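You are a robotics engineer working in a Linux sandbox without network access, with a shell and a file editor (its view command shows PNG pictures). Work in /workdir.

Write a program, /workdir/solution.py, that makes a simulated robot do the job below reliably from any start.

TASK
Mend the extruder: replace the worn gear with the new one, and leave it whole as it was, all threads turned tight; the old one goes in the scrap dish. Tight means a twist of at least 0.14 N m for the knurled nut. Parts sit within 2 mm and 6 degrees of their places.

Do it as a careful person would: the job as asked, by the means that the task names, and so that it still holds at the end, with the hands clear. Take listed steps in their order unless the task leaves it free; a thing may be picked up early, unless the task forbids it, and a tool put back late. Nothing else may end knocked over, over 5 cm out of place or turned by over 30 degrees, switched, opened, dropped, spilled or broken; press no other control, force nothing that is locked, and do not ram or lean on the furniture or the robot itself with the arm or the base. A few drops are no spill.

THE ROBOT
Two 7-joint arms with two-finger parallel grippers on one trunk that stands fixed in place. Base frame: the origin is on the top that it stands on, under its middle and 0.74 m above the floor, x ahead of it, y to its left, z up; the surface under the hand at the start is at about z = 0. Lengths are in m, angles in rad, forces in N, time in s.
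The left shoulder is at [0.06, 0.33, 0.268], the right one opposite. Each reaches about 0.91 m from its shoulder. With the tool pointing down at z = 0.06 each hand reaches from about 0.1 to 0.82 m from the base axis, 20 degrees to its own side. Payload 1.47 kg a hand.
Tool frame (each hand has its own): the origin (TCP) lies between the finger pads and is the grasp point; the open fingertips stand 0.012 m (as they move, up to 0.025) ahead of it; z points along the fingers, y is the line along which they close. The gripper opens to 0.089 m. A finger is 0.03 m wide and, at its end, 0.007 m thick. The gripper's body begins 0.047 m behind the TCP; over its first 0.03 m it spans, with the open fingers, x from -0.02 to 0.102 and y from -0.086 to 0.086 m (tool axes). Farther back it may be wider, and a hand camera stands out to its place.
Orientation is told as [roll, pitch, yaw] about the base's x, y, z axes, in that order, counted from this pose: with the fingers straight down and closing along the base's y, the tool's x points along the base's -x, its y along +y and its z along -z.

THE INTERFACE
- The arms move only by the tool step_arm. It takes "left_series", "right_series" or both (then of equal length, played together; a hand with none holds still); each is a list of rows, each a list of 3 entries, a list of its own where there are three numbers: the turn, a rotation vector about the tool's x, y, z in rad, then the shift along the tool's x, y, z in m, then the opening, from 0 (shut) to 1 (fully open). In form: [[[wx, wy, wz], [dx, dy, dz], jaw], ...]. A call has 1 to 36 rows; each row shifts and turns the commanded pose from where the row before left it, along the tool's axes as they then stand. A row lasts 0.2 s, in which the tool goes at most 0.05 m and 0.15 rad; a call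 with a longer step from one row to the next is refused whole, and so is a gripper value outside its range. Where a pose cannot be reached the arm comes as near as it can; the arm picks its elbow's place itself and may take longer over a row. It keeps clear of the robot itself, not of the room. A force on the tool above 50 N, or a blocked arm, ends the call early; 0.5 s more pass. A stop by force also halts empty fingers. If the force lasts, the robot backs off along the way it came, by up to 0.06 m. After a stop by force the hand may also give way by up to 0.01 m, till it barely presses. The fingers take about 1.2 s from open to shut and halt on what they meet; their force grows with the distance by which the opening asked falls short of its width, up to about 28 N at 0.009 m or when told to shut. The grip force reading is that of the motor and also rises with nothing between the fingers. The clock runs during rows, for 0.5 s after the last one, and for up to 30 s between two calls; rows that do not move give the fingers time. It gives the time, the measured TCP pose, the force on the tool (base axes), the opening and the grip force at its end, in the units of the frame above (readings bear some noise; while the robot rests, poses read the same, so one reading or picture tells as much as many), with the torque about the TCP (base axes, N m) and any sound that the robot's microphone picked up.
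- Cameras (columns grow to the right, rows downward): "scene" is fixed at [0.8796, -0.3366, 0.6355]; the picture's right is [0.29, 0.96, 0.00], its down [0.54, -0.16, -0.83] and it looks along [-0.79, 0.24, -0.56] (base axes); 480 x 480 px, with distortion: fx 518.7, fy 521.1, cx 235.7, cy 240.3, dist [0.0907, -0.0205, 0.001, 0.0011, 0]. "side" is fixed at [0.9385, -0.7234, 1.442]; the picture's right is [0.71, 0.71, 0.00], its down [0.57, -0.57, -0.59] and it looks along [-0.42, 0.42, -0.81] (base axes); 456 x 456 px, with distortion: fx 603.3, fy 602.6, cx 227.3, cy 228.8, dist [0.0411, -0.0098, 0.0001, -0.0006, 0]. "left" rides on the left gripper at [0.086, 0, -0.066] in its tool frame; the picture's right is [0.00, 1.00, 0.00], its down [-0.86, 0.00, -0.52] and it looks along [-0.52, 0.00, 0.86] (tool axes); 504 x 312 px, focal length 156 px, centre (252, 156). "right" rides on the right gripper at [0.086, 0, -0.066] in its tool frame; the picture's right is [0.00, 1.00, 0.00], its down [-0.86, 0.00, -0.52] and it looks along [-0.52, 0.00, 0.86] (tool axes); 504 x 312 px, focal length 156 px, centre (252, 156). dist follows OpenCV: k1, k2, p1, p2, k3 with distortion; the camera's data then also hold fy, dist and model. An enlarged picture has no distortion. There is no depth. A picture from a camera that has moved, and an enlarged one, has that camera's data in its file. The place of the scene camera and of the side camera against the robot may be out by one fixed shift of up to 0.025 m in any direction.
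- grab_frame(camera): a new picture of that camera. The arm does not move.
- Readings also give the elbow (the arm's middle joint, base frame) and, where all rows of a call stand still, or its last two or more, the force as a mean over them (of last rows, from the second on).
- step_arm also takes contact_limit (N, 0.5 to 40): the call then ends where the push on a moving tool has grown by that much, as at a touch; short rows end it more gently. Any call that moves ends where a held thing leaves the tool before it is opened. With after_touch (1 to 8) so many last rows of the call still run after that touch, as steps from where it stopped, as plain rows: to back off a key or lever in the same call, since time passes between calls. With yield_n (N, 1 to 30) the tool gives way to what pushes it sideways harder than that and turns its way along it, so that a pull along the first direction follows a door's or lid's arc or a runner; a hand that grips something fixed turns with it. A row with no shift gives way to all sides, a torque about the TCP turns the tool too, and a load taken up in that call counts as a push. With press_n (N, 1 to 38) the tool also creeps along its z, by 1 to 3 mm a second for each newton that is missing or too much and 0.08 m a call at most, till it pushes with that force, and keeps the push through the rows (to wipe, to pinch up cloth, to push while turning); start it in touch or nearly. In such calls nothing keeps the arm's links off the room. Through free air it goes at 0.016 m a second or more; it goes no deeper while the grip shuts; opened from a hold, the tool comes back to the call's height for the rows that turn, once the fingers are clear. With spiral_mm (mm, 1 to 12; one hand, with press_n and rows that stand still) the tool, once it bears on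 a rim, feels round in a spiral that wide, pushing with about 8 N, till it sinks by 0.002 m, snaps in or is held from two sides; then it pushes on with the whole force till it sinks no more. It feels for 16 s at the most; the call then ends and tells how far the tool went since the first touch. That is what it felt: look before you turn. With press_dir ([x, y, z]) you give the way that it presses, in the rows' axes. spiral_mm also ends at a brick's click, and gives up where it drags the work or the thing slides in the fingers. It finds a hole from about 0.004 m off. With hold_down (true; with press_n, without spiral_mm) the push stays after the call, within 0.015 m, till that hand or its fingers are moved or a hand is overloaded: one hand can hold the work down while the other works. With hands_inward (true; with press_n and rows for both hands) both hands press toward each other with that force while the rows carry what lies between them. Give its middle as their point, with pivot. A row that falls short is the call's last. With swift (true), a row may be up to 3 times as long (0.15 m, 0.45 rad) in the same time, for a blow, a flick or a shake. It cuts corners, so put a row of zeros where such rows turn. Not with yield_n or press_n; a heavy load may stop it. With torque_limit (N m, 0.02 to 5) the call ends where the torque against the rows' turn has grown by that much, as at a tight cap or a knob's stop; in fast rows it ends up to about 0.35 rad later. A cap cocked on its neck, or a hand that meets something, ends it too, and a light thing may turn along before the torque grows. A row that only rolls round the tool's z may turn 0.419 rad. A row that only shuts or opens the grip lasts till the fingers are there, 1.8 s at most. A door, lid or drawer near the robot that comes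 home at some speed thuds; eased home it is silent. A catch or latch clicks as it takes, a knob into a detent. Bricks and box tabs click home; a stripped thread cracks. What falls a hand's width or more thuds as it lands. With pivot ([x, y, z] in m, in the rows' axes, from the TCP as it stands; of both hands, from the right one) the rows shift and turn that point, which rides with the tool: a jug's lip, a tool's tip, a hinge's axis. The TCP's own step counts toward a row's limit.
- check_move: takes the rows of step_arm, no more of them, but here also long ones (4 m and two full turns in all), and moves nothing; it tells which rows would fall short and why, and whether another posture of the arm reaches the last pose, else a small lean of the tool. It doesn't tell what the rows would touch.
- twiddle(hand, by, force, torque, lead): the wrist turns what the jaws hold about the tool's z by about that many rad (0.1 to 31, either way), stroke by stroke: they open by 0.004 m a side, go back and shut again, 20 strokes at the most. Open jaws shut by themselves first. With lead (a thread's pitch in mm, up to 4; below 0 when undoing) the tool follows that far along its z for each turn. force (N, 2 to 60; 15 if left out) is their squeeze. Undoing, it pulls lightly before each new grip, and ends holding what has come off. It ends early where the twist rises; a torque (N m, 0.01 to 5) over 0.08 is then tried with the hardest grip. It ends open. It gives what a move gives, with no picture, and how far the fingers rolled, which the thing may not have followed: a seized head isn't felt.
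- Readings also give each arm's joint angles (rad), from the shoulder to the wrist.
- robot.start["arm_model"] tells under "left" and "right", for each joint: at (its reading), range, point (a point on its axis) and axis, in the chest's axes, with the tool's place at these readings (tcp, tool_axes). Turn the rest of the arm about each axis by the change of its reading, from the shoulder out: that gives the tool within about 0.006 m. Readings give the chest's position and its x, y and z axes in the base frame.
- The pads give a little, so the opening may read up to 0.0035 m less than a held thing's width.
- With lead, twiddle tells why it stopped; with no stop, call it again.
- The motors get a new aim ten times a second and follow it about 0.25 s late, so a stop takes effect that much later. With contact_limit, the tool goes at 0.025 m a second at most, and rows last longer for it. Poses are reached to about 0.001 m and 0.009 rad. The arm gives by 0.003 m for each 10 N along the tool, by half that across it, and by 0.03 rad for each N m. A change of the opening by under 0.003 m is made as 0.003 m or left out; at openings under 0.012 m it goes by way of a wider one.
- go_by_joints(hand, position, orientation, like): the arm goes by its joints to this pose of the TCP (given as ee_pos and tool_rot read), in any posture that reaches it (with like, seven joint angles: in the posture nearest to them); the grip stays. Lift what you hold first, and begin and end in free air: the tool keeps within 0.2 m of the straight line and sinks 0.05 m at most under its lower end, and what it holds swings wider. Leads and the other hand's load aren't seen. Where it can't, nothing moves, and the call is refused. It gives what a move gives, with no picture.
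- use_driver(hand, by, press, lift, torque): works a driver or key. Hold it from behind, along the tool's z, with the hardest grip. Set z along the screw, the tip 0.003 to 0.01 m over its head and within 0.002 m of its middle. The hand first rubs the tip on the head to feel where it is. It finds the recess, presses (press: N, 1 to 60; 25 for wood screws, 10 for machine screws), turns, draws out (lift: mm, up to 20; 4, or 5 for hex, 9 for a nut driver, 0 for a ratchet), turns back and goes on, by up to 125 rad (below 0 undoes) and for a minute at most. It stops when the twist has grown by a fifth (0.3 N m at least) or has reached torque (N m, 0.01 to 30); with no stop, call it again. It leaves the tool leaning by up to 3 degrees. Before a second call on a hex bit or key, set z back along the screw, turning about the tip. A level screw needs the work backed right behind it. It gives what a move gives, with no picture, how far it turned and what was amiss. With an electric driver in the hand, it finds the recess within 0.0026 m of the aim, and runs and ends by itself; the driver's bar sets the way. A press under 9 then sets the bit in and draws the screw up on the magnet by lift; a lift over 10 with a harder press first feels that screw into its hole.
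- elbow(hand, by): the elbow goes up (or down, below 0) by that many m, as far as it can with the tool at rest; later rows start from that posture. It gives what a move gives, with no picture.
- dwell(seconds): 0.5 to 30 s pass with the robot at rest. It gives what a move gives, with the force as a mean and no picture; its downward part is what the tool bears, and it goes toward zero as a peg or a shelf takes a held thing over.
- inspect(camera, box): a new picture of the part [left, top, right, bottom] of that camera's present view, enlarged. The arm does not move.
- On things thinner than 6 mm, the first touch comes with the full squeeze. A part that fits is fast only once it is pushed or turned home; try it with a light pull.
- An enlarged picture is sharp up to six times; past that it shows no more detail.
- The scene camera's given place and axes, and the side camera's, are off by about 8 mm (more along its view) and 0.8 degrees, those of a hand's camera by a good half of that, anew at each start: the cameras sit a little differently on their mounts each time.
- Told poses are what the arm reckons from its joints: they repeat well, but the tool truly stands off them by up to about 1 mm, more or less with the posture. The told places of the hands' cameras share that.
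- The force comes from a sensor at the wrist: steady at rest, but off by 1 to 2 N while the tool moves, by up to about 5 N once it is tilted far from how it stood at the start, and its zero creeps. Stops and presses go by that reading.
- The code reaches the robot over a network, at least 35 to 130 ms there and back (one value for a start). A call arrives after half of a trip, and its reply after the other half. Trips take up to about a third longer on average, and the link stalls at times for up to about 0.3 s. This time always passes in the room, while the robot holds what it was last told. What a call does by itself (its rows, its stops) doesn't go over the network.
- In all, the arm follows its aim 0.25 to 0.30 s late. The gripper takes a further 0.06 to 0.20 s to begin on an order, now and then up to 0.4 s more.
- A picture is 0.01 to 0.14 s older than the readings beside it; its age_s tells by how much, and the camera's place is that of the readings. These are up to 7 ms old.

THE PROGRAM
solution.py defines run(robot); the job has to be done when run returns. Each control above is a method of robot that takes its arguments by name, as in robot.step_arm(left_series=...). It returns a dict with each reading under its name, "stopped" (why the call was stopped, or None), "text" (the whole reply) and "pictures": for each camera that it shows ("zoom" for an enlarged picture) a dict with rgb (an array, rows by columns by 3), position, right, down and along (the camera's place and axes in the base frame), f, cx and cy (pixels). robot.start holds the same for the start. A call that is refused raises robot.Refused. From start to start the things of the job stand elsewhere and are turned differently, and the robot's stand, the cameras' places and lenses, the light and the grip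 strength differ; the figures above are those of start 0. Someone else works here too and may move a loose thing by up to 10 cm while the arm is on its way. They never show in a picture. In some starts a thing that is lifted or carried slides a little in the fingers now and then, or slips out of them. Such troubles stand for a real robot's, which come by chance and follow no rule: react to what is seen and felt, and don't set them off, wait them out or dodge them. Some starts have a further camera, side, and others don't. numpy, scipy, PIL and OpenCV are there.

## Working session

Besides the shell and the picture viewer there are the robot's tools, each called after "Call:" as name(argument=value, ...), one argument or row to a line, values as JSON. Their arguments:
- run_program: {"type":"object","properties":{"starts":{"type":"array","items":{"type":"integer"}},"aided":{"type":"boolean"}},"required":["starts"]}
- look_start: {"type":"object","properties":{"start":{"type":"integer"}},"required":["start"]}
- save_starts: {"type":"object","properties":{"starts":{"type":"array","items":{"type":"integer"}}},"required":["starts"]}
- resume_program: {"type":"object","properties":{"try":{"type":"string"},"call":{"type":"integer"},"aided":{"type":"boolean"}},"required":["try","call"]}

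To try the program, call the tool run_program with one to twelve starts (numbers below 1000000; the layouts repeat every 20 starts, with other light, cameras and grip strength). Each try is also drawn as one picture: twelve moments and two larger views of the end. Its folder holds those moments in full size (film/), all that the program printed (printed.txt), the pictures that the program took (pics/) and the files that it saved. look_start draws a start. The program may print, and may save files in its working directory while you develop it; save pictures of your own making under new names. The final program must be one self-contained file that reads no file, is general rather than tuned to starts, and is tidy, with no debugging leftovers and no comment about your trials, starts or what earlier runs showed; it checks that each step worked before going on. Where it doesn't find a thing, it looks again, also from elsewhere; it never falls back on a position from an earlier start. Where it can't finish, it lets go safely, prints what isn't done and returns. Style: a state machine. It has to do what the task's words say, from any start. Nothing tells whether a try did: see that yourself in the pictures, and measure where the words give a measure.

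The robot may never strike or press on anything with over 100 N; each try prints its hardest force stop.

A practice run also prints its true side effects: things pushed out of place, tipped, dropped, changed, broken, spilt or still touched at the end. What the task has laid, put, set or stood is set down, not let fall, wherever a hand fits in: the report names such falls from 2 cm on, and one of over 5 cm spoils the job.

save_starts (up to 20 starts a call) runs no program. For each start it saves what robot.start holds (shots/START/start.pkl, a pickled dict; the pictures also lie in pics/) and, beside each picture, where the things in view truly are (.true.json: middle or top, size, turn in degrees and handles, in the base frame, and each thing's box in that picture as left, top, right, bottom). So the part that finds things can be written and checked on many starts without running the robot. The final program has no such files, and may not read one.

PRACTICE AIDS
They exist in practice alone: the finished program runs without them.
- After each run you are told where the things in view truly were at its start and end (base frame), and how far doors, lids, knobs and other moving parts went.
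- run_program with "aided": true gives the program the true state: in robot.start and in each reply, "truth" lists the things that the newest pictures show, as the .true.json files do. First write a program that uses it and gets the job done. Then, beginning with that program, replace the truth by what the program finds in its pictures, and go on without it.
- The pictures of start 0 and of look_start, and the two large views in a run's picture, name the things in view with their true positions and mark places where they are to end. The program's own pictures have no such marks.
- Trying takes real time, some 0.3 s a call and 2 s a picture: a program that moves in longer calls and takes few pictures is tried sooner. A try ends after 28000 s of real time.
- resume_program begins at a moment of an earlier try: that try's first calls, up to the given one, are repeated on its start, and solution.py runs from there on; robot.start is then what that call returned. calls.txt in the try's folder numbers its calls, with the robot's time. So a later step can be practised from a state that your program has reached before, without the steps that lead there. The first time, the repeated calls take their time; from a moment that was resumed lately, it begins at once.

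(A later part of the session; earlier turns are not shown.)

Call:
run_program(
  starts=[40,41,42,43,45,46,47,48,50,51,52,53],
)

```text
start 40: the program ran to its end; ended at 706 s after 547 calls; force stops 0; side effects: none; picture: runs/047_start40/film.png
truly, at the start (base frame, m): extruder middle [0.271, -0.154, 0.045], turned 110.0 degrees; new gear middle [0.434, 0.093, 0.015], turned 76.0 degrees; extruder cover middle [0.269, -0.15, 0.08], turned 110.0 degrees; knurled nut middle [0.282, -0.185, 0.09], turned 110.0 degrees; knurled nut middle [0.257, -0.115, 0.09], turned 110.0 degrees; worn gear middle [0.267, -0.145, 0.067], turned 110.0 degrees; scrap dish top [0.332, 0.079, 0.01], turned 135.0 degrees; scrap dish middle [0.332, 0.079, 0.017], turned -45.0 degrees; parts board middle [0.409, 0.098, 0.009], turned 87.0 degrees
truly, at the end (base frame, m): extruder middle [0.268, -0.154, 0.045], turned 110.0 degrees; new gear middle [0.264, -0.144, 0.067], turned 33.0 degrees; extruder cover middle [0.266, -0.15, 0.08], turned 110.0 degrees; knurled nut middle [0.279, -0.185, 0.09], turned 138.0 degrees; knurled nut middle [0.254, -0.115, 0.09], turned -93.0 degrees; worn gear middle [0.332, 0.078, 0.019], turned 175.0 degrees; scrap dish top [0.332, 0.079, 0.01], turned 135.0 degrees; scrap dish middle [0.332, 0.079, 0.017], turned -45.0 degrees; parts board middle [0.409, 0.098, 0.009], turned 87.0 degrees
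The extruder is mended.

start 41: the program ran to its end; ended at 706 s after 516 calls; force stops 0; side effects: none; picture: runs/047_start41/film.png
truly, at the start (base frame, m): extruder middle [0.214, -0.116, 0.045], turned 52.0 degrees; new gear middle [0.313, 0.089, 0.015], turned 116.0 degrees; extruder cover middle [0.217, -0.113, 0.08], turned 52.0 degrees; knurled nut middle [0.194, -0.142, 0.09], turned 52.0 degrees; knurled nut middle [0.239, -0.084, 0.09], turned 52.0 degrees; worn gear middle [0.22, -0.108, 0.067], turned 52.0 degrees; scrap dish top [0.242, 0.044, 0.01], turned -54.0 degrees; parts board middle [0.264, 0.064, 0.009], turned 116.0 degrees; scrap dish middle [0.242, 0.044, 0.017], turned 126.0 degrees
truly, at the end (base frame, m): extruder middle [0.214, -0.114, 0.045], turned 51.0 degrees; new gear middle [0.22, -0.106, 0.067], turned -23.0 degrees; extruder cover middle [0.216, -0.111, 0.08], turned 51.0 degrees; knurled nut middle [0.193, -0.14, 0.09], turned 40.0 degrees; knurled nut middle [0.24, -0.083, 0.09], turned 47.0 degrees; worn gear middle [0.242, 0.044, 0.019], turned 83.0 degrees; scrap dish top [0.241, 0.044, 0.01], turned -54.0 degrees; scrap dish middle [0.241, 0.044, 0.017], turned 126.0 degrees; parts board middle [0.264, 0.064, 0.009], turned 117.0 degrees
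The extruder is mended.

start 42: the program ran to its end; ended at 806 s after 597 calls; force stops 0; side effects: none; picture: runs/047_start42/film.png
truly, at the start (base frame, m): extruder middle [0.281, -0.217, 0.045], turned 120.0 degrees; new gear middle [0.33, 0.055, 0.015], turned -75.0 degrees; extruder cover middle [0.279, -0.214, 0.08], turned 120.0 degrees; knurled nut middle [0.297, -0.246, 0.09], turned 120.0 degrees; knurled nut middle [0.26, -0.182, 0.09], turned 120.0 degrees; worn gear middle [0.276, -0.209, 0.067], turned 120.0 degrees; scrap dish top [0.258, 0.008, 0.01], turned 8.0 degrees; parts board middle [0.303, 0.05, 0.009], turned 103.0 degrees; scrap dish middle [0.258, 0.008, 0.017], turned -172.0 degrees
truly, at the end (base frame, m): extruder middle [0.279, -0.219, 0.045], turned 108.0 degrees; new gear middle [0.276, -0.209, 0.067], turned -145.0 degrees; extruder cover middle [0.277, -0.216, 0.08], turned 108.0 degrees; knurled nut middle [0.289, -0.25, 0.09], turned -92.0 degrees; knurled nut middle [0.266, -0.18, 0.09], turned 122.0 degrees; worn gear middle [0.258, 0.007, 0.019], turned 153.0 degrees; scrap dish top [0.258, 0.008, 0.01], turned 8.0 degrees; scrap dish middle [0.258, 0.008, 0.017], turned -172.0 degrees; parts board middle [0.303, 0.05, 0.009], turned 103.0 degrees
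park_cover: stopped in row 7 (left hand): the held thing left the tool; the commanded pose is now the measured one
park_cover: the cover lay hemmed in
start_nut: the nut did not lie well in the fingers
The extruder is mended.

start 43: the program ran to its end; ended at 708 s after 530 calls; force stops 0; side effects: none; picture: runs/047_start43/film.png
truly, at the start (base frame, m): extruder middle [0.381, -0.181, 0.045], turned 105.0 degrees; new gear middle [0.389, 0.016, 0.015], turned -85.0 degrees; extruder cover middle [0.38, -0.177, 0.08], turned 105.0 degrees; knurled nut middle [0.389, -0.213, 0.09], turned 105.0 degrees; knurled nut middle [0.37, -0.141, 0.09], turned 105.0 degrees; worn gear middle [0.378, -0.171, 0.067], turned 105.0 degrees; scrap dish top [0.264, 0.047, 0.01], turned -112.0 degrees; parts board middle [0.305, 0.03, 0.009], turned 68.0 degrees; scrap dish middle [0.264, 0.047, 0.017], turned 68.0 degrees
truly, at the end (base frame, m): extruder middle [0.379, -0.18, 0.045], turned 106.0 degrees; new gear middle [0.377, -0.171, 0.067], turned -29.0 degrees; extruder cover middle [0.379, -0.176, 0.08], turned 106.0 degrees; knurled nut middle [0.389, -0.212, 0.09], turned 46.0 degrees; knurled nut middle [0.368, -0.141, 0.09], turned -164.0 degrees; worn gear middle [0.264, 0.047, 0.019], turned 29.0 degrees; scrap dish top [0.264, 0.047, 0.01], turned -112.0 degrees; scrap dish middle [0.264, 0.047, 0.017], turned 68.0 degrees; parts board middle [0.305, 0.03, 0.009], turned 68.0 degrees; orange t-shirt middle [0.285, 0.466, 0.026], its own corners (two of the hem, then the upper outer ends) [[0.374, 0.419, 0.002], [0.257, 0.537, 0.002], [0.238, 0.515, 0.016], [0.308, 0.392, 0.001]], the middle of its top edge [0.177, 0.53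, 0.008], 20% lying open
fit_cover: a finger met something beside the cover
The extruder is mended.

start 45: the program ran to its end; ended at 739 s after 523 calls; force stops 0; side effects: none; picture: runs/047_start45/film.png
truly, at the start (base frame, m): extruder middle [0.262, -0.18, 0.045], turned 39.0 degrees; new gear middle [0.301, 0.043, 0.015], turned -18.0 degrees; extruder cover middle [0.265, -0.177, 0.08], turned 39.0 degrees; knurled nut middle [0.236, -0.2, 0.09], turned 39.0 degrees; knurled nut middle [0.293, -0.154, 0.09], turned 39.0 degrees; worn gear middle [0.269, -0.173, 0.067], turned 39.0 degrees; scrap dish top [0.212, 0.022, 0.01], turned 148.0 degrees; parts board middle [0.239, 0.011, 0.009], turned 114.0 degrees; scrap dish middle [0.212, 0.022, 0.017], turned -32.0 degrees
truly, at the end (base frame, m): extruder middle [0.262, -0.178, 0.045], turned 39.0 degrees; new gear middle [0.27, -0.171, 0.067], turned -22.0 degrees; extruder cover middle [0.266, -0.175, 0.08], turned 40.0 degrees; knurled nut middle [0.237, -0.199, 0.09], turned 73.0 degrees; knurled nut middle [0.294, -0.152, 0.09], turned 11.0 degrees; worn gear middle [0.214, 0.022, 0.019], turned 104.0 degrees; scrap dish top [0.212, 0.022, 0.01], turned 148.0 degrees; scrap dish middle [0.212, 0.022, 0.017], turned -32.0 degrees; parts board middle [0.239, 0.011, 0.009], turned 114.0 degrees
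The extruder is mended.

start 46: the program ran to its end; ended at 988 s after 682 calls; force stops 0; side effects: none; picture: runs/047_start46/film.png
truly, at the start (base frame, m): extruder middle [0.267, -0.045, 0.045], turned -179.0 degrees; new gear middle [0.353, 0.145, 0.01], turned 147.0 degrees; extruder cover middle [0.263, -0.045, 0.08], turned -179.0 degrees; knurled nut middle [0.3, -0.044, 0.09], turned -179.0 degrees; knurled nut middle [0.226, -0.046, 0.09], turned -179.0 degrees; worn gear middle [0.257, -0.045, 0.067], turned -179.0 degrees; scrap dish top [0.168, 0.084, 0.009], turned 33.0 degrees; parts board middle [0.246, 0.15, 0.009], turned 93.0 degrees; scrap dish middle [0.168, 0.083, 0.016], turned -147.0 degrees
truly, at the end (base frame, m): extruder middle [0.267, -0.047, 0.045], turned -180.0 degrees; new gear middle [0.257, -0.046, 0.067], turned -21.0 degrees; extruder cover middle [0.263, -0.046, 0.08], turned -180.0 degrees; knurled nut middle [0.226, -0.047, 0.09], turned 179.0 degrees; knurled nut middle [0.3, -0.046, 0.09], turned -106.0 degrees; worn gear middle [0.169, 0.08, 0.017], turned -102.0 degrees; scrap dish top [0.168, 0.085, 0.009], turned 33.0 degrees; scrap dish middle [0.169, 0.084, 0.016], turned -147.0 degrees; parts board middle [0.246, 0.15, 0.009], turned 93.0 degrees; orange t-shirt middle [0.235, 0.566, 0.026], its own corners (two of the hem, then the upper outer ends) [[0.324, 0.519, 0.002], [0.207, 0.637, 0.002], [0.188, 0.615, 0.016], [0.257, 0.492, 0.001]], the middle of its top edge [0.127, 0.63, 0.008], 20% lying open
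park_cover: stopped in row 5 (right hand): the held thing left the tool; the commanded pose is now the measured one
park_cover: the cover has slipped out
park_cover: the cover does not stand between the fingers
park_cover: the cover lay hemmed in
park_cover: the fingers closed to 29 mm, not on the cover
park_cover: the cover lay hemmed in
park_cover: nothing bears the cover there
fit_gear: the new gear did not lie well in the fingers
The extruder is mended.

start 47: the program ran to its end; ended at 713 s after 520 calls; force stops 0; side effects: none; picture: runs/047_start47/film.png
truly, at the start (base frame, m): extruder middle [0.423, -0.081, 0.045], turned 111.0 degrees; new gear middle [0.384, 0.174, 0.015], turned 91.0 degrees; extruder cover middle [0.421, -0.077, 0.08], turned 111.0 degrees; knurled nut middle [0.434, -0.112, 0.09], turned 111.0 degrees; knurled nut middle [0.408, -0.042, 0.09], turned 111.0 degrees; worn gear middle [0.419, -0.071, 0.067], turned 111.0 degrees; scrap dish top [0.238, 0.119, 0.01], turned -123.0 degrees; parts board middle [0.329, 0.174, 0.009], turned 91.0 degrees; scrap dish middle [0.238, 0.119, 0.017], turned 57.0 degrees
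truly, at the end (base frame, m): extruder middle [0.421, -0.08, 0.045], turned 111.0 degrees; new gear middle [0.418, -0.071, 0.067], turned 146.0 degrees; extruder cover middle [0.42, -0.077, 0.08], turned 111.0 degrees; knurled nut middle [0.433, -0.111, 0.09], turned -153.0 degrees; knurled nut middle [0.406, -0.042, 0.09], turned 88.0 degrees; worn gear middle [0.237, 0.118, 0.019], turned 109.0 degrees; scrap dish top [0.238, 0.119, 0.01], turned -123.0 degrees; scrap dish middle [0.238, 0.119, 0.017], turned 57.0 degrees; orange t-shirt middle [0.335, 0.566, 0.026], its own corners (two of the hem, then the upper outer ends) [[0.424, 0.519, 0.002], [0.307, 0.637, 0.002], [0.288, 0.615, 0.016], [0.358, 0.492, 0.001]], the middle of its top edge [0.227, 0.63, 0.008], 20% lying open; parts board middle [0.329, 0.174, 0.009], turned 91.0 degrees
The extruder is mended.

start 48: the program ran to its end; ended at 823 s after 610 calls; force stops 0; side effects: none; picture: runs/047_start48/film.png
truly, at the start (base frame, m): extruder middle [0.356, -0.181, 0.045], turned 61.0 degrees; new gear middle [0.444, 0.119, 0.015], turned -150.0 degrees; extruder cover middle [0.358, -0.177, 0.08], turned 61.0 degrees; knurled nut middle [0.34, -0.21, 0.09], turned 61.0 degrees; knurled nut middle [0.376, -0.145, 0.09], turned 61.0 degrees; worn gear middle [0.36, -0.172, 0.067], turned 61.0 degrees; scrap dish top [0.329, 0.038, 0.01], turned 84.0 degrees; scrap dish middle [0.329, 0.038, 0.017], turned -96.0 degrees; parts board middle [0.361, 0.097, 0.009], turned 108.0 degrees
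truly, at the end (base frame, m): extruder middle [0.354, -0.181, 0.045], turned 59.0 degrees; new gear middle [0.359, -0.172, 0.067], turned 116.0 degrees; extruder cover middle [0.355, -0.178, 0.08], turned 60.0 degrees; knurled nut middle [0.337, -0.209, 0.09], turned 167.0 degrees; knurled nut middle [0.375, -0.145, 0.09], turned -92.0 degrees; worn gear middle [0.328, 0.038, 0.019], turned 122.0 degrees; scrap dish top [0.329, 0.038, 0.01], turned 84.0 degrees; scrap dish middle [0.329, 0.038, 0.017], turned -96.0 degrees; parts board middle [0.361, 0.097, 0.009], turned 108.0 degrees
park_nut: the hand met something on its way down
park_cover: stopped in row 1 (left hand): the held thing left the tool; the commanded pose is now the measured one
park_cover: the hand cannot reach the place
fit_cover: stopped in row 3 (left hand): the held thing left the tool; the commanded pose is now the measured one
The extruder is mended.

start 50: the program ran to its end; ended at 908 s after 774 calls; force stops 0; side effects: none; picture: runs/047_start50/film.png
truly, at the start (base frame, m): extruder middle [0.4, -0.118, 0.045], turned 32.0 degrees; new gear middle [0.407, 0.12, 0.015], turned 144.0 degrees; extruder cover middle [0.403, -0.116, 0.08], turned 32.0 degrees; knurled nut middle [0.372, -0.136, 0.09], turned 32.0 degrees; knurled nut middle [0.435, -0.097, 0.09], turned 32.0 degrees; worn gear middle [0.408, -0.113, 0.067], turned 32.0 degrees; scrap dish top [0.282, 0.12, 0.009], turned 134.0 degrees; parts board middle [0.33, 0.077, 0.009], turned 118.0 degrees; scrap dish middle [0.282, 0.121, 0.016], turned -46.0 degrees
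truly, at the end (base frame, m): extruder middle [0.4, -0.121, 0.045], turned 29.0 degrees; new gear middle [0.409, -0.116, 0.067], turned 117.0 degrees; extruder cover middle [0.404, -0.119, 0.08], turned 30.0 degrees; knurled nut middle [0.371, -0.137, 0.09], turned 24.0 degrees; knurled nut middle [0.436, -0.101, 0.09], turned 61.0 degrees; worn gear middle [0.28, 0.147, 0.015], turned 84.0 degrees; scrap dish top [0.285, 0.129, 0.008], turned 123.0 degrees; scrap dish middle [0.285, 0.13, 0.015], turned -57.0 degrees; parts board middle [0.331, 0.077, 0.009], turned 118.0 degrees; orange t-shirt middle [0.335, 0.516, 0.026], its own corners (two of the hem, then the upper outer ends) [[0.424, 0.469, 0.002], [0.307, 0.587, 0.002], [0.288, 0.565, 0.016], [0.358, 0.442, 0.001]], the middle of its top edge [0.227, 0.58, 0.008], 20% lying open
fit_gear: the new gear does not sit on its pin
fit_gear: the new gear does not sit on its pin
fit_gear: the new gear does not sit on its pin
The extruder is mended.

start 51: the program ran to its end; ended at 755 s after 540 calls; force stops 0; side effects: none; picture: runs/047_start51/film.png
truly, at the start (base frame, m): extruder middle [0.34, -0.141, 0.045], turned 8.0 degrees; new gear middle [0.351, 0.049, 0.015], turned -104.0 degrees; extruder cover middle [0.344, -0.14, 0.08], turned 8.0 degrees; knurled nut middle [0.307, -0.145, 0.09], turned 8.0 degrees; knurled nut middle [0.381, -0.135, 0.09], turned 8.0 degrees; worn gear middle [0.35, -0.139, 0.067], turned 8.0 degrees; scrap dish top [0.244, 0.023, 0.01], turned -96.0 degrees; parts board middle [0.309, 0.009, 0.009], turned 71.0 degrees; scrap dish middle [0.244, 0.023, 0.017], turned 84.0 degrees
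truly, at the end (base frame, m): extruder middle [0.34, -0.142, 0.045], turned 8.0 degrees; new gear middle [0.35, -0.14, 0.067], turned -148.0 degrees; extruder cover middle [0.344, -0.142, 0.08], turned 8.0 degrees; knurled nut middle [0.307, -0.147, 0.09], turned 89.0 degrees; knurled nut middle [0.38, -0.136, 0.09], turned 48.0 degrees; worn gear middle [0.244, 0.022, 0.019], turned 39.0 degrees; scrap dish top [0.244, 0.023, 0.01], turned -96.0 degrees; scrap dish middle [0.244, 0.023, 0.017], turned 84.0 degrees; parts board middle [0.309, 0.009, 0.009], turned 71.0 degrees; orange t-shirt middle [0.285, 0.466, 0.026], its own corners (two of the hem, then the upper outer ends) [[0.374, 0.419, 0.002], [0.257, 0.537, 0.002], [0.238, 0.515, 0.016], [0.307, 0.392, 0.001]], the middle of its top edge [0.177, 0.53, 0.008], 20% lying open
fit_cover: a finger met something beside the cover
The extruder is mended.

start 52: the program ran to its end; ended at 709 s after 504 calls; force stops 0; side effects: none; picture: runs/047_start52/film.png
truly, at the start (base frame, m): extruder middle [0.363, -0.046, 0.045], turned 91.0 degrees; new gear middle [0.44, 0.177, 0.009], turned 28.0 degrees; extruder cover middle [0.363, -0.042, 0.08], turned 91.0 degrees; knurled nut middle [0.364, -0.079, 0.09], turned 91.0 degrees; knurled nut middle [0.362, -0.005, 0.09], turned 91.0 degrees; worn gear middle [0.363, -0.036, 0.067], turned 91.0 degrees; scrap dish top [0.338, 0.105, 0.01], turned 54.0 degrees; scrap dish middle [0.338, 0.105, 0.017], turned -126.0 degrees; parts board middle [0.371, 0.113, 0.009], turned 73.0 degrees
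truly, at the end (base frame, m): extruder middle [0.362, -0.045, 0.045], turned 92.0 degrees; new gear middle [0.362, -0.036, 0.067], turned 64.0 degrees; extruder cover middle [0.363, -0.042, 0.08], turned 92.0 degrees; knurled nut middle [0.364, -0.078, 0.09], turned -172.0 degrees; knurled nut middle [0.361, -0.004, 0.09], turned 56.0 degrees; worn gear middle [0.338, 0.104, 0.019], turned 104.0 degrees; scrap dish top [0.338, 0.105, 0.01], turned 54.0 degrees; scrap dish middle [0.338, 0.105, 0.017], turned -126.0 degrees; parts board middle [0.371, 0.113, 0.009], turned 73.0 degrees; orange t-shirt middle [0.335, 0.566, 0.026], its own corners (two of the hem, then the upper outer ends) [[0.424, 0.519, 0.002], [0.307, 0.637, 0.002], [0.288, 0.615, 0.016], [0.358, 0.492, 0.001]], the middle of its top edge [0.227, 0.63, 0.008], 20% lying open
The extruder is mended.

start 53: the program ran to its end; ended at 981 s after 678 calls; force stops 0; side effects: none; picture: runs/047_start53/film.png
truly, at the start (base frame, m): extruder middle [0.246, -0.132, 0.045], turned 128.0 degrees; new gear middle [0.375, 0.055, 0.015], turned -104.0 degrees; extruder cover middle [0.244, -0.129, 0.08], turned 128.0 degrees; knurled nut middle [0.267, -0.158, 0.09], turned 128.0 degrees; knurled nut middle [0.221, -0.1, 0.09], turned 128.0 degrees; worn gear middle [0.24, -0.124, 0.067], turned 128.0 degrees; scrap dish top [0.316, 0.043, 0.01], turned 174.0 degrees; scrap dish middle [0.315, 0.043, 0.017], turned -6.0 degrees; parts board middle [0.308, 0.11, 0.009], turned 63.0 degrees
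truly, at the end (base frame, m): extruder middle [0.246, -0.131, 0.045], turned 125.0 degrees; new gear middle [0.241, -0.123, 0.067], turned -151.0 degrees; extruder cover middle [0.245, -0.128, 0.08], turned 125.0 degrees; knurled nut middle [0.265, -0.158, 0.09], turned -52.0 degrees; knurled nut middle [0.223, -0.098, 0.09], turned -18.0 degrees; worn gear middle [0.275, 0.025, 0.015], turned 127.0 degrees; scrap dish top [0.292, 0.039, 0.008], turned 160.0 degrees; scrap dish middle [0.291, 0.038, 0.015], turned -20.0 degrees; parts board middle [0.308, 0.11, 0.009], turned 63.0 degrees
park_cover: the cover has slipped out
start_nut: stopped in row 3 (left hand): the held thing left the tool; the commanded pose is now the measured one
start_nut: stopped in row 3 (left hand): the held thing left the tool; the commanded pose is now the measured one
start_nut: the nut has slipped out
start_nut: a finger met something beside the nut
start_nut: the nut lay hemmed in
The extruder is mended.
```

```bash
cd /workdir && python3 dev/drift.py '047*'; for r in 42 43 46 48 50 51 53; do echo == $r; grep -E "TROUBLE" runs/047_start$r/log.txt | sed 's/  */ /g' | cut -c1-110; done
```

```text
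047_start40 reach 278 end   3.3 mm   -0.5 deg | u13:0.6 u11:1.8 t8:0.2 t8:0.9
047_start41 reach 269 end   2.0 mm   -1.2 deg | u10:0.4 u10:1.1 t8:1.9 t8:1.5
047_start42 reach 248 end   2.3 mm  -12.0 deg | u11:1.8 u10:1.7 t8:7.7 t9:5.2
047_start43 reach 354 end   1.6 mm    0.8 deg | u10:0.4 u11:2.1 t8:0.7 t8:0.3
047_start45 reach 256 end   2.6 mm    1.0 deg | u10:0.6 u10:0.9 t8:1.0 t8:1.3
047_start46 reach 349 end   0.7 mm   -0.9 deg | u10:0.4 u10:2.6 t8:1.1 t8:1.6
047_start47 reach 441 end   1.5 mm    0.2 deg | u10:0.4 u10:2.2 t8:0.5 t8:0.9
047_start48 reach 335 end   2.0 mm   -0.9 deg | u10:2.2 u11:0.5 t8:2.1 t8:1.4
047_start50 reach 404 end   2.8 mm   -2.1 deg | u8:0.5 u10:1.4 t8:0.5 t8:0.6
047_start51 reach 341 end   1.5 mm    0.5 deg | u10:1.4 u10:0.3 t8:0.6 t9:2.1
047_start52 reach 418 end   1.0 mm    0.2 deg | u9:0.6 u10:2.1 t8:0.5 t8:0.4
047_start53 reach 273 end   1.0 mm   -3.4 deg | u11:0.8 u10:0.6 t8:1.8 t8:2.6
== 42
 300.7 TROUBLE park_cover Trouble('stopped in row 7 (left hand): the held thing left the tool; the commanded p
 333.1 TROUBLE park_cover Trouble('the cover lay hemmed in')
 647.8 TROUBLE start_nut Trouble('the nut did not lie well in the fingers')
== 43
 399.9 TROUBLE fit_cover Trouble('a finger met something beside the cover')
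== 46
 323.3 TROUBLE park_cover Trouble('stopped in row 5 (right hand): the held thing left the tool; the commanded 
 346.3 TROUBLE park_cover Trouble('the cover has slipped out')
 361.4 TROUBLE park_cover Trouble('the cover does not stand between the fingers')
 386.4 TROUBLE park_cover Trouble('the cover lay hemmed in')
 415.1 TROUBLE park_cover Trouble('the fingers closed to 29 mm, not on the cover')
 441.7 TROUBLE park_cover Trouble('the cover lay hemmed in')
 484.7 TROUBLE park_cover Trouble('nothing bears the cover there')
 621.3 TROUBLE fit_gear Trouble('the new gear did not lie well in the fingers')
== 48
 162.3 TROUBLE park_nut Trouble('the hand met something on its way down')
 341.2 TROUBLE park_cover Trouble('stopped in row 1 (left hand): the held thing left the tool; the commanded p
 371.6 TROUBLE park_cover Trouble('the hand cannot reach the place')
 495.9 TROUBLE fit_cover Trouble('stopped in row 3 (left hand): the held thing left the tool; the commanded po
== 50
 424.7 TROUBLE fit_gear Trouble('the new gear does not sit on its pin')
 479.6 TROUBLE fit_gear Trouble('the new gear does not sit on its pin')
 540.0 TROUBLE fit_gear Trouble('the new gear does not sit on its pin')
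== 51
 425.7 TROUBLE fit_cover Trouble('a finger met something beside the cover')
== 53
 300.0 TROUBLE park_cover Trouble('the cover has slipped out')
 448.1 TROUBLE start_nut Trouble('stopped in row 3 (left hand): the held thing left the tool; the commanded po
 597.0 TROUBLE start_nut Trouble('stopped in row 3 (left hand): the held thing left the tool; the commanded po
 634.4 TROUBLE start_nut Trouble('the nut has slipped out')
 745.3 TROUBLE start_nut Trouble('a finger met something beside the nut')
 784.3 TROUBLE start_nut Trouble('the nut lay hemmed in')
```

```bash
cd /workdir && dev/lg 047_start50 395 430 165; dev/lg 047_start50 470 482 165 | grep -v " \. "; dev/lg 047_start50 530 600 165 | grep -E "accept|home|caught|THREAD|STATE"
```

```text
 395.1 . r [ 410.1 -114.3 108.5] y-2.59 wr0.01 q3 0.15 ex0.10 F [ 0.2 -1. 0. ] Tz -0.01 w 0.0343 
 395.1 grip new gear v72 True q0.80 [ 0.61 0.09 -17.6 ] yaw 130.4 tilt [ 0.1 -0.4] | at [ 409.59 -114.03 91.38]
 396.4 . r [ 410.5 -114. 108.4] y-2.59 wr0.01 q3 0.15 ex0.10 F [ 0.3 -1.3 0.1] Tz 0.0 w 0.0343 stopped in row 3 (right hand): FORCE 
 397.1 . r [ 410.6 -114. 110.5] y-2.59 wr0.01 q3 0.15 ex0.10 F [ 0.3 -1.1 -0.3] Tz 0.0 w 0.0343 
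 397.1 AIM [ 409.24 -113.2 91.28]
 398.4 . r [ 409.3 -112.9 109.1] y-2.59 wr0.01 q3 0.15 ex0.10 F [ 0.1 -0.8 -0.2] Tz 0.0 w 0.0343 
 398.4 grip new gear v73 True q0.77 [ 0.73 0.1 -17.72] yaw 130.4 tilt [ 0. -0.4] | at [ 408.71 -112.87 91.68]
 399.5 . r [ 410.1 -112.9 108.4] y-2.59 wr0.01 q3 0.15 ex0.10 F [ 0.2 -0.8 0.2] Tz 0.0 w 0.0343 
 399.5 grip new gear v74 True q0.76 [ 0.61 0.09 -17.61] yaw 130.4 tilt [ 0. -0.5] | at [ 409.33 -112.61 91.07]
 400.6 . r [ 410.3 -114.1 108.7] y-2.59 wr0.01 q3 0.15 ex0.10 F [ 0.1 -1.1 -0.1] Tz 0.01 w 0.0343 
 400.6 grip new gear v75 True q0.80 [ 0.63 0.07 -17.63] yaw 130.3 tilt [ 0.1 -0.4] | at [ 409.38 -113.66 91.25]
 401.9 . r [ 410.2 -114.1 108.2] y-2.59 wr0.01 q3 0.15 ex0.10 F [-0.4 -1.4 0. ] Tz 0.0 w 0.0343 stopped in row 3 (right hand): FORCE 
 402.9 . r [ 410.2 -113.9 110.4] y-2.59 wr0.01 q3 0.15 ex0.10 F [ 0.1 -0.8 -0.4] Tz 0.01 w 0.0343 
 402.9 AIM [ 408.44 -113.2 91.28]
 403.9 . r [ 408. -112.8 109. ] y-2.59 wr0.01 q3 0.15 ex0.10 F [ 0.3 -0.9 -0.1] Tz 0.0 w 0.0343 
 403.9 grip new gear v76 True q0.78 [ 0.71 0.11 -17.72] yaw 130.4 tilt [ 0.1 -0.5] | at [ 407.2 -112.65 91.56]
 405.1 . r [ 409.6 -112.8 108.9] y-2.59 wr0.01 q3 0.15 ex0.10 F [ 0. -1.4 -0.3] Tz 0.0 w 0.0343 
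 405.1 grip new gear v77 True q0.76 [ 0.71 0.1 -17.71] yaw 130.4 tilt [ 0. -0.4] | at [ 408.74 -112.65 91.67]
 406.2 . r [ 409.5 -113.5 109.2] y-2.59 wr0.01 q3 0.15 ex0.10 F [ 0.3 -0.7 -0.3] Tz 0.0 w 0.0343 
 406.2 grip new gear v78 True q0.80 [ 0.64 0.09 -17.64] yaw 130.4 tilt [ 0.1 -0.5] | at [ 408.63 -113.28 91.7 ]
 407.3 . r [ 409.3 -113.7 108.6] y-2.59 wr0.01 q3 0.15 ex0.10 F [ 0.1 -1. 0.5] Tz 0.0 w 0.0343 stopped in row 2 (right hand): FORCE 
 408.1 . r [ 409. -114. 110.3] y-2.59 wr0.01 q3 0.15 ex0.10 F [-0.1 -0.8 -0.4] Tz -0.02 w 0.0343 
 408.1 AIM [ 408.04 -113.9 91.28]
 409.1 . r [ 409.1 -112.8 109.2] y-2.59 wr0.01 q3 0.15 ex0.10 F [ 0. -1.1 0. ] Tz -0.01 w 0.0343 
 409.1 grip new gear v79 True q0.78 [ 0.69 0.1 -17.69] yaw 130.4 tilt [ 0. -0.4] | at [ 408.25 -112.54 91.79]
 410.2 . r [ 409.2 -114.8 108. ] y-2.59 wr0.01 q3 0.15 ex0.10 F [ 0.2 -0.9 -0.2] Tz -0.01 w 0.0343 
 410.2 grip new gear v80 True q0.81 [ 0.65 0.07 -17.65] yaw 130.3 tilt [ 0. -0.4] | at [ 408.35 -114.61 90.67]
 411.4 . r [ 408.3 -113.7 109.3] y-2.59 wr0.01 q3 0.15 ex0.10 F [-0.2 -0.9 -0.1] Tz -0.01 w 0.0343 
 411.4 grip new gear v81 True q0.80 [ 0.6 0.09 -17.62] yaw 130.3 tilt [ 0.2 -0.4] | at [ 407.31 -113.49 91.98]
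 412.8 . r [ 408.5 -113.5 108.4] y-2.59 wr0.01 q3 0.15 ex0.10 F [ 0.3 -1. 0.6] Tz 0.0 w 0.0343 stopped in row 4 (right hand): FORCE 
 413.6 . r [ 408.6 -113.7 110.5] y-2.59 wr0.01 q3 0.15 ex0.10 F [ 0.2 -1. -0.3] Tz -0.01 w 0.0343 
 413.6 AIM [ 408.44 -114.59 91.28]
 414.6 . r [ 408.6 -114.5 109.1] y-2.59 wr0.01 q3 0.15 ex0.10 F [ 0.1 -1.1 -0.2] Tz 0.0 w 0.0343 
 414.6 grip new gear v82 True q0.81 [ 0.61 0.08 -17.63] yaw 130.3 tilt [ 0.2 -0.4] | at [ 407.92 -114.13 91.98]
 415.7 . r [ 409.4 -114.9 108.1] y-2.59 wr0.01 q3 0.15 ex0.10 F [ 0.1 -1.5 -0.3] Tz 0.0 w 0.0343 
 415.7 grip new gear v83 True q0.79 [ 0.69 0.07 -17.7 ] yaw 130.2 tilt [ 0.2 -0.3] | at [ 408.24 -114.67 90.7 ]
 417.6 . r [ 409.7 -114.8 103.1] y-2.59 wr0.01 q3 0.15 ex0.11 F [ 0.3 -0.9 -0.1] Tz 0.0 w 0.0343 
 417.6 caught at 10.13
 419.8 . r [ 409.6 -114.7 93.3] y-2.59 wr-0.00 q3 0.15 ex0.11 F [ 1.1 -1.2 0.9] Tz 0.0 w 0.0343 stopped in row 7 (right hand): FORCE 
 419.8 home at 0.33
 420.9 . r [ 409.3 -114.8 93. ] y-2.59 wr-0.00 q3 0.15 ex0.11 F [ 0.1 -1.2 0.2] Tz 0.0 w 0.0462 
 422.6 . r [ 409.4 -114.8 133.7] y-2.59 wr0.01 q3 0.16 ex0.09 F [-0.1 -1.2 0. ] Tz -0.01 w 0.0462 
 423.5 . r [ 409.1 -115. 144.5] y-2.59 wr0.02 q3 0.15 ex0.08 F [-0.2 -1.2 -0.1] Tz -0.02 w 0.0462 
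 424.7 . r [ 352.8 -148.6 144.8] y-2.59 wr0.05 q3 0.15 ex0.02 F [ 0.1 -0.9 0. ] Tz -0.01 w 0.0462 
 424.7 accept extruder v84 True q0.58 [ 402.62 -117.56 84.28] yaw 31.4 tilt [0. 0.]
 424.7 accept new gear v85 True q0.91 [ 408.17 -114.03 78.06] yaw -17.8 tilt [0.6 0.7]
 424.7 TROUBLE fit_gear Trouble('the new gear does not sit on its pin')
 424.7 STATE recover 0 min elbow x -0.0181
 426.2 . r [ 352.7 -148.5 144.7] y-2.59 wr0.05 q3 0.15 ex0.02 F [-0.1 -0.9 -0.1] Tz -0.01 w 0.0544 
 427.0 . r [ 352.9 -148.6 145.7] y-2.59 wr0.05 q3 0.15 ex0.02 F [ 0.2 -1.1 -0.2] Tz -0.01 w 0.0544 
 427.0 STATE fit_gear 0 min elbow x -0.0181
 428.0 . r [ 408.4 -114. 144.1] y-2.58 wr0.02 q3 0.17 ex0.08 F [ 0. -1. 0.2] Tz -0.01 w 0.0544 
 428.0 accept new gear v86 True q0.89 [ 408.66 -114.47 76.82] yaw -17.8 tilt [0.2 0.3]
 429.1 . r [ 408.2 -114.1 144.2] y-2.58 wr0.02 q3 0.17 ex0.08 F [ 0. -1.2 0.3] Tz -0.01 w 0.0462 
 429.9 . r [ 408.3 -114.2 145. ] y-2.58 wr0.02 q3 0.17 ex0.08 F [ 0. -0.9 -0.2] Tz -0.01 w 0.0462 
 470.9 grip new gear v104 True q0.77 [ 0.89 0.14 -18.87] yaw 129.2 tilt [-0.4 0.1] | at [ 408.08 -114.69 91.27]
 472.8 caught at 9.95
 474.8 home at 0.35
 479.6 accept extruder v105 True q0.59 [ 403.59 -116.86 84.28] yaw 31.6 tilt [0. 0.]
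 479.6 accept new gear v106 True q0.91 [ 408.43 -113.97 77.9 ] yaw -18.9 tilt [0.6 0.7]
 479.6 TROUBLE fit_gear Trouble('the new gear does not sit on its pin')
 479.6 STATE recover 0 min elbow x -0.0181
 481.9 STATE fit_gear 0 min elbow x -0.0181
 533.4 caught at 9.72
 535.4 home at 0.42
 540.0 accept extruder v130 True q0.60 [ 402.66 -117.41 84.28] yaw 31.4 tilt [0. 0.]
 540.0 accept new gear v131 True q0.93 [ 408.64 -113.97 78.04] yaw -18.3 tilt [0.3 0.7]
 540.0 STATE recover 0 min elbow x -0.0181
 541.5 STATE fit_gear 0 min elbow x -0.0181
 542.5 accept new gear v132 True q0.91 [ 409.94 -114.03 76.93] yaw -18.4 tilt [0.3 0.3]
 547.9 accept new gear v133 True q0.90 [ 409.44 -114.63 76.18] yaw -18.4 tilt [0.2 0.1]
 554.1 accept extruder v135 True q0.63 [ 403.7 -116.83 84.28] yaw 31.7 tilt [0. 0.]
 554.1 THREAD_ON [ 408.8 -113.68 75.28]
 567.9 caught at 9.61
 570.0 home at 0.31
 574.6 accept extruder v143 True q0.52 [ 403.35 -117.23 84.28] yaw 31.6 tilt [0. 0.]
 574.6 accept new gear v144 True q0.92 [ 408.7 -114.11 77.76] yaw -17.9 tilt [0.5 0.6]
 574.6 STATE fit_cover 0 min elbow x -0.0181
 576.9 accept cover v145 True q0.96 [ 430.64 -353.72 7.43] yaw 1.5 tilt [ 0.3 -0.1]
 585.2 accept cover v146 True q0.78 [ 430.94 -354.36 8.31] yaw 1.5 tilt [ 0.1 -0.1]
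 593.2 accept extruder v148 True q0.47 [ 403.42 -116.41 84.28] yaw 31.8 tilt [0. 0.]
 593.2 THREAD_ON [ 403.42 -116.41 84.28]
```

```bash
cd /workdir && dev/lg 047_start43 388 404 165; echo; dev/lg 047_start51 414 428 165; echo; dev/lg 047_start48 150 172 165
```

```text
 391.5 . r [344.6 185. 144.8] y-2.06 wr0.17 q3 -0.45 ex0.11 F [0.5 0.2 0.3] Tz -0.01 w 0.0464 
 391.5 accept cover v73 True q1.00 [344.36 184.97 7.42] yaw 61.9 tilt [-0.2 0.3]
 392.9 . r [342.9 184.4 144.4] y-2.06 wr0.17 q3 -0.45 ex0.11 F [-0.4 0.3 0. ] Tz 0.01 w 0.0605 
 393.7 . r [344.8 185.2 144.6] y-2.06 wr0.17 q3 -0.45 ex0.11 F [-0.2 0.3 0.2] Tz 0.0 w 0.0605 
 398.1 . r [344.5 184.5 49.1] y-2.06 wr0.20 q3 -0.38 ex0.12 F [-0.3 0.2 0.1] Tz 0.0 w 0.0605 
 399.9 . r [344.4 185.7 29.2] y-2.06 wr0.22 q3 -0.39 ex0.12 F [0. 0.5 0.7] Tz -0.01 w 0.0605 stopped in row 5 (right hand): FORCE 
 399.9 TROUBLE fit_cover Trouble('a finger met something beside the cover')
 399.9 STATE recover 0 min elbow x 0.003
 400.9 . r [344.3 185.6 29. ] y-2.06 wr0.22 q3 -0.39 ex0.12 F [-0.3 0.2 0.2] Tz 0.01 w 0.0684 

 414.6 . r [ 283.1 -149.1 144.5] y-2.99 wr-0.45 q3 0.14 ex-0.03 F [-0.1 0.2 -0.4] Tz 0.01 w 0.0465 
 414.6 accept extruder v72 True q0.78 [ 342.01 -140.31 82.63] yaw 8.6 tilt [0. 0.]
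 414.6 accept new gear v73 True q0.96 [ 349.14 -138.97 75.11] yaw -41.6 tilt [0.5 0.3]
 414.6 STATE fit_cover 0 min elbow x -0.1031
 417.3 . r [310.3 160.5 145.7] y-1.96 wr-0.01 q3 0.35 ex0.16 F [-0.2 0. -0.2] Tz 0.01 w 0.0465 
 417.3 accept cover v74 True q0.99 [308.86 160.73 6.91] yaw 68.4 tilt [ 0.3 -0.2]
 418.7 . r [310.4 160.7 145.8] y-1.95 wr-0.01 q3 0.36 ex0.16 F [-0.1 -0.1 -0.2] Tz 0.01 w 0.0605 
 419.5 . r [308.9 160.2 144.9] y-1.96 wr-0.02 q3 0.35 ex0.15 F [-0.6 -0.4 0. ] Tz 0.02 w 0.0605 
 423.9 . r [307.9 161. 48.4] y-1.95 wr-0.07 q3 0.31 ex0.18 F [-0.3 0.6 -0.1] Tz 0.01 w 0.0605 
 425.7 . r [309.3 160.2 28.9] y-1.95 wr-0.07 q3 0.30 ex0.19 F [0.1 0. 0.7] Tz 0.01 w 0.0605 stopped in row 5 (right hand): FORCE 
 425.7 TROUBLE fit_cover Trouble('a finger met something beside the cover')
 425.7 STATE recover 0 min elbow x -0.1031
 426.8 . r [309.2 160.2 28.7] y-1.95 wr-0.07 q3 0.30 ex0.19 F [-0.2 0. -0.1] Tz 0.01 w 0.0683 

 155.9 . l [ 338.3 -209.3 122.1] y-1.37 wr2.78 q3 -0.20 ex0.13 F [ 0.6 0. -0.3] Tz -0.01 w 0.0216 it has come off its thread and is still held ['fingers rolled: -7.1
 156.7 . l [ 338.2 -209.3 122. ] y-1.37 wr2.78 q3 -0.20 ex0.13 F [ 0.7 0.2 -0.3] Tz -0.01 w 0.0216 
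 158.8 . l [ 338.1 -209.9 142.5] y-1.37 wr2.79 q3 -0.20 ex0.13 F [ 0.6 0.2 -0.5] Tz -0.01 w 0.0216 
 158.8 grip nut v28 True q0.81 [ -0.08 -0.06 -15.98] yaw 77.5 tilt [ 0. -0.] | at [ 338.69 -209.41 125.67]
 158.8 STATE park_nut 0 min elbow x 0.0561
 158.8 spot nut [ 0.43 -0.045 -0.0009]
 161.9 . l [428.2 -44.7 145.3] y-2.94 wr0.98 q3 -0.04 ex0.15 F [0.6 0.2 0.2] Tz 0.0 w 0.0156 ['heard: thud']
 162.3 . l [428.6 -44.8 145.4] y-2.94 wr0.98 q3 -0.04 ex0.15 F [0.9 0.3 0.2] Tz 0.0 w 0.0 stopped in row 1 (left hand): the held thing left the tool 
 162.3 TROUBLE park_nut Trouble('the hand met something on its way down')
 162.3 STATE recover 0 min elbow x 0.0561
 163.7 . l [428.6 -44.8 145.4] y-2.94 wr0.98 q3 -0.04 ex0.15 F [0.9 0.3 0.1] Tz -0.01 w 0.0341 
 164.7 . l [428.6 -44.8 145.4] y-2.94 wr0.98 q3 -0.04 ex0.15 F [0.8 0.3 0.2] Tz 0.0 w 0.042 
 164.7 STATE park_nut 0 min elbow x 0.0561
 165.6 . l [428.5 -44.9 145.4] y-2.98 wr0.94 q3 -0.04 ex0.15 F [ 0.7 0.4 -0.3] Tz 0.0 w 0.042 
 165.6 detect NUT v29 q0.06 [430.56 -35.72 128.12] yaw -82.9 tilt [11.6 1.5]
 165.6 accept nut v29 False q0.06 [430.56 -35.72 128.12] yaw -82.9 tilt [11.6 1.5]
 165.6 HUNT nut [ 0.4286 -0.0447 0.1244]
 168.1 . l [428.1 -45.3 201.3] y2.35 wr0.01 q3 0.07 ex0.14 F [ 0.5 0.3 -0.4] Tz 0.0 w 0.042 
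 168.1 detect NUT v31 q0.83 [431.64 -44.37 12.91] yaw 11.6 tilt [ 1.8 -1.3]
 168.1 accept nut v31 True q0.83 [431.64 -44.37 12.91] yaw 11.6 tilt [ 1.8 -1.3]
 171.1 . l [430.5 -43.2 144.1] y-2.94 wr0.99 q3 -0.02 ex0.15 F [0.5 0. 0.1] Tz 0.0 w 0.042 
 171.1 accept nut v32 True q0.98 [431.57 -44.55 11.93] yaw 11.4 tilt [ 0.5 -0.2]
```

```bash
cd /workdir && dev/lg 047_start43 400 416 150; echo; grep -A12 "spot cover" runs/047_start43/log.txt | sed 's/  */ /g' | cut -c1-150; echo;  dev/lg 047_start51 428 442 150; grep -l "met something beside the cover" runs/*/log.txt
```

```text
 400.9 . r [344.3 185.6 29. ] y-2.06 wr0.22 q3 -0.39 ex0.12 F [-0.3 0.2 0.2] Tz 0.01 w 0.0684 
 406.3 . r [344.4 185.5 144.1] y-2.06 wr0.16 q3 -0.42 ex0.11 F [-0.3 0.1 0. ] Tz 0.0 w 0.0684 
 406.3 STATE fit_cover 0 min elbow x 0.003
 407.1 . r [344.5 185.5 145.3] y-2.05 wr0.17 q3 -0.42 ex0.11 F [-0.2 0.5 0.1] Tz 0.0 w 0.0684 
 407.1 detect COVER v74 q0.19 [355.17 192.28 0.58] yaw 62.1 tilt [1. 1.8]
 407.1 accept cover v74 False q0.19 [355.17 192.28 0.58] yaw 62.1 tilt [1. 1.8]
 407.1 HUNT cover [0.3444 0.185 0.0074]
 408.6 . r [344. 184. 199.2] y-2.08 wr0.14 q3 -0.47 ex0.11 F [ 0. 0.5 -0.5] Tz 0.0 w 0.0684 
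 408.6 detect COVER v76 q0.98 [329.99 241.71 7.74] yaw 61.8 tilt [-0.4 0.3]
 408.6 accept cover v76 True q0.98 [329.99 241.71 7.74] yaw 61.8 tilt [-0.4 0.3]
 412.0 . r [329.9 242.7 144.8] y-2.07 wr0.10 q3 -0.40 ex0.12 F [-0.2 0.1 0.1] Tz 0.0 w 0.0684 
 412.0 accept cover v77 True q1.00 [330.02 241.6 7.31] yaw 61.9 tilt [-0.2 0.2]
 413.2 . r [329.4 242.2 144.4] y-2.06 wr0.10 q3 -0.40 ex0.11 F [-0.2 0.4 0. ] Tz 0.0 w 0.0605 
 414.2 . r [329.7 241.5 144.4] y-2.06 wr0.10 q3 -0.41 ex0.11 F [-0.2 0.4 0.2] Tz 0.0 w 0.0605 

 302.1 spot cover [ 0.345 0.185 -0.0001]
 303.1 . r [ 378.4 -176.1 144. ] y-1.28 wr1.10 q3 -0.84 ex0.08 F [-0.3 0. -0.6] Tz 0.0 w 0.0461 
 305.9 . r [345.2 185.5 146. ] y-2.07 wr0.26 q3 -0.67 ex0.09 F [ 0.1 0.4 -0.2] Tz 0.01 w 0.0461 
 309.9 . r [345.2 183.7 59.4] y-2.06 wr0.32 q3 -0.61 ex0.09 F [-0.2 0.2 -0.4] Tz 0.01 w 0.0461 
 309.9 grip cover v49 True q0.97 [ -0.11 -0.09 -17.55] yaw 180.0 tilt [-0. 0.3] | at [345.39 183.5 42.5 ]
 313.3 . r [344.8 185.1 24.5] y-2.06 wr0.33 q3 -0.56 ex0.09 F [-0.3 -0.1 0.5] Tz 0.0 w 0.0461 stopped in row 14 (right hand): FORCE 
 314.6 . r [344.8 185.1 24.4] y-2.06 wr0.32 q3 -0.56 ex0.09 F [-0.4 0. 0.1] Tz 0.0 w 0.0598 
 315.9 . r [345.5 185.6 65.1] y-2.06 wr0.29 q3 -0.59 ex0.09 F [-0.4 0.1 0.2] Tz 0.0 w 0.0598 
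 315.9 accept cover v50 True q0.99 [345.04 184.96 7.34] yaw 61.8 tilt [-0. 0.2]
 315.9 STATE scrap_gear 0 min elbow x 0.003
 317.2 . r [345.2 184.9 144.5] y-2.06 wr0.25 q3 -0.66 ex0.09 F [-0.4 0.3 0.2] Tz 0.01 w 0.0598 
 320.6 . r [ 396.3 -235.4 143.5] y-1.30 wr1.23 q3 -0.89 ex0.06 F [-0.3 0. 0.1] Tz 0.01 w 0.0598 
 321.9 . r [ 376.2 -169.2 144.6] y-1.39 wr1.01 q3 -0.76 ex0.07 F [-0.3 0. 0.2] Tz 0.01 w 0.0598 

 432.2 . r [309.2 160.6 144.1] y-1.95 wr-0.02 q3 0.36 ex0.15 F [ 0.2 0.1 -0.2] Tz 0.01 w 0.0683 
 432.2 STATE fit_cover 0 min elbow x -0.1031
 433.0 . r [309.3 160.5 144.6] y-1.95 wr-0.01 q3 0.36 ex0.15 F [-0.2 -0.1 -0.3] Tz 0.01 w 0.0683 
 433.0 detect COVER v75 q0.25 [299.86 172.34 2.8 ] yaw 69.8 tilt [0. 6.9]
 433.0 accept cover v75 False q0.25 [299.86 172.34 2.8 ] yaw 69.8 tilt [0. 6.9]
 433.0 HUNT cover [0.3089 0.1607 0.0069]
 434.4 . r [308.9 160. 199.2] y-2.04 wr-0.08 q3 0.37 ex0.14 F [-0.2 0.1 -0.8] Tz 0.01 w 0.0683 
 434.4 detect COVER v77 q1.00 [257.8 189.58 6.46] yaw 68.5 tilt [0.4 0. ]
 434.4 accept cover v77 True q1.00 [257.8 189.58 6.46] yaw 68.5 tilt [0.4 0. ]
 437.9 . r [258.1 189.4 144.1] y-1.95 wr-0.13 q3 0.40 ex0.15 F [-0.4 0.1 -0.6] Tz 0.01 w 0.0683 
 437.9 accept cover v78 True q0.99 [257.77 189.37 6.92] yaw 68.5 tilt [ 0.3 -0.2]
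 439.3 . r [258. 189.6 144.6] y-1.95 wr-0.13 q3 0.40 ex0.15 F [-0.2 0. -0.4] Tz 0.01 w 0.0605 
 440.1 . r [257.9 189.5 144.5] y-1.95 wr-0.13 q3 0.40 ex0.15 F [-0.1 0. -0.4] Tz 0.01 w 0.0605 
runs/027_start19/log.txt
runs/047_start43/log.txt
runs/047_start51/log.txt
```

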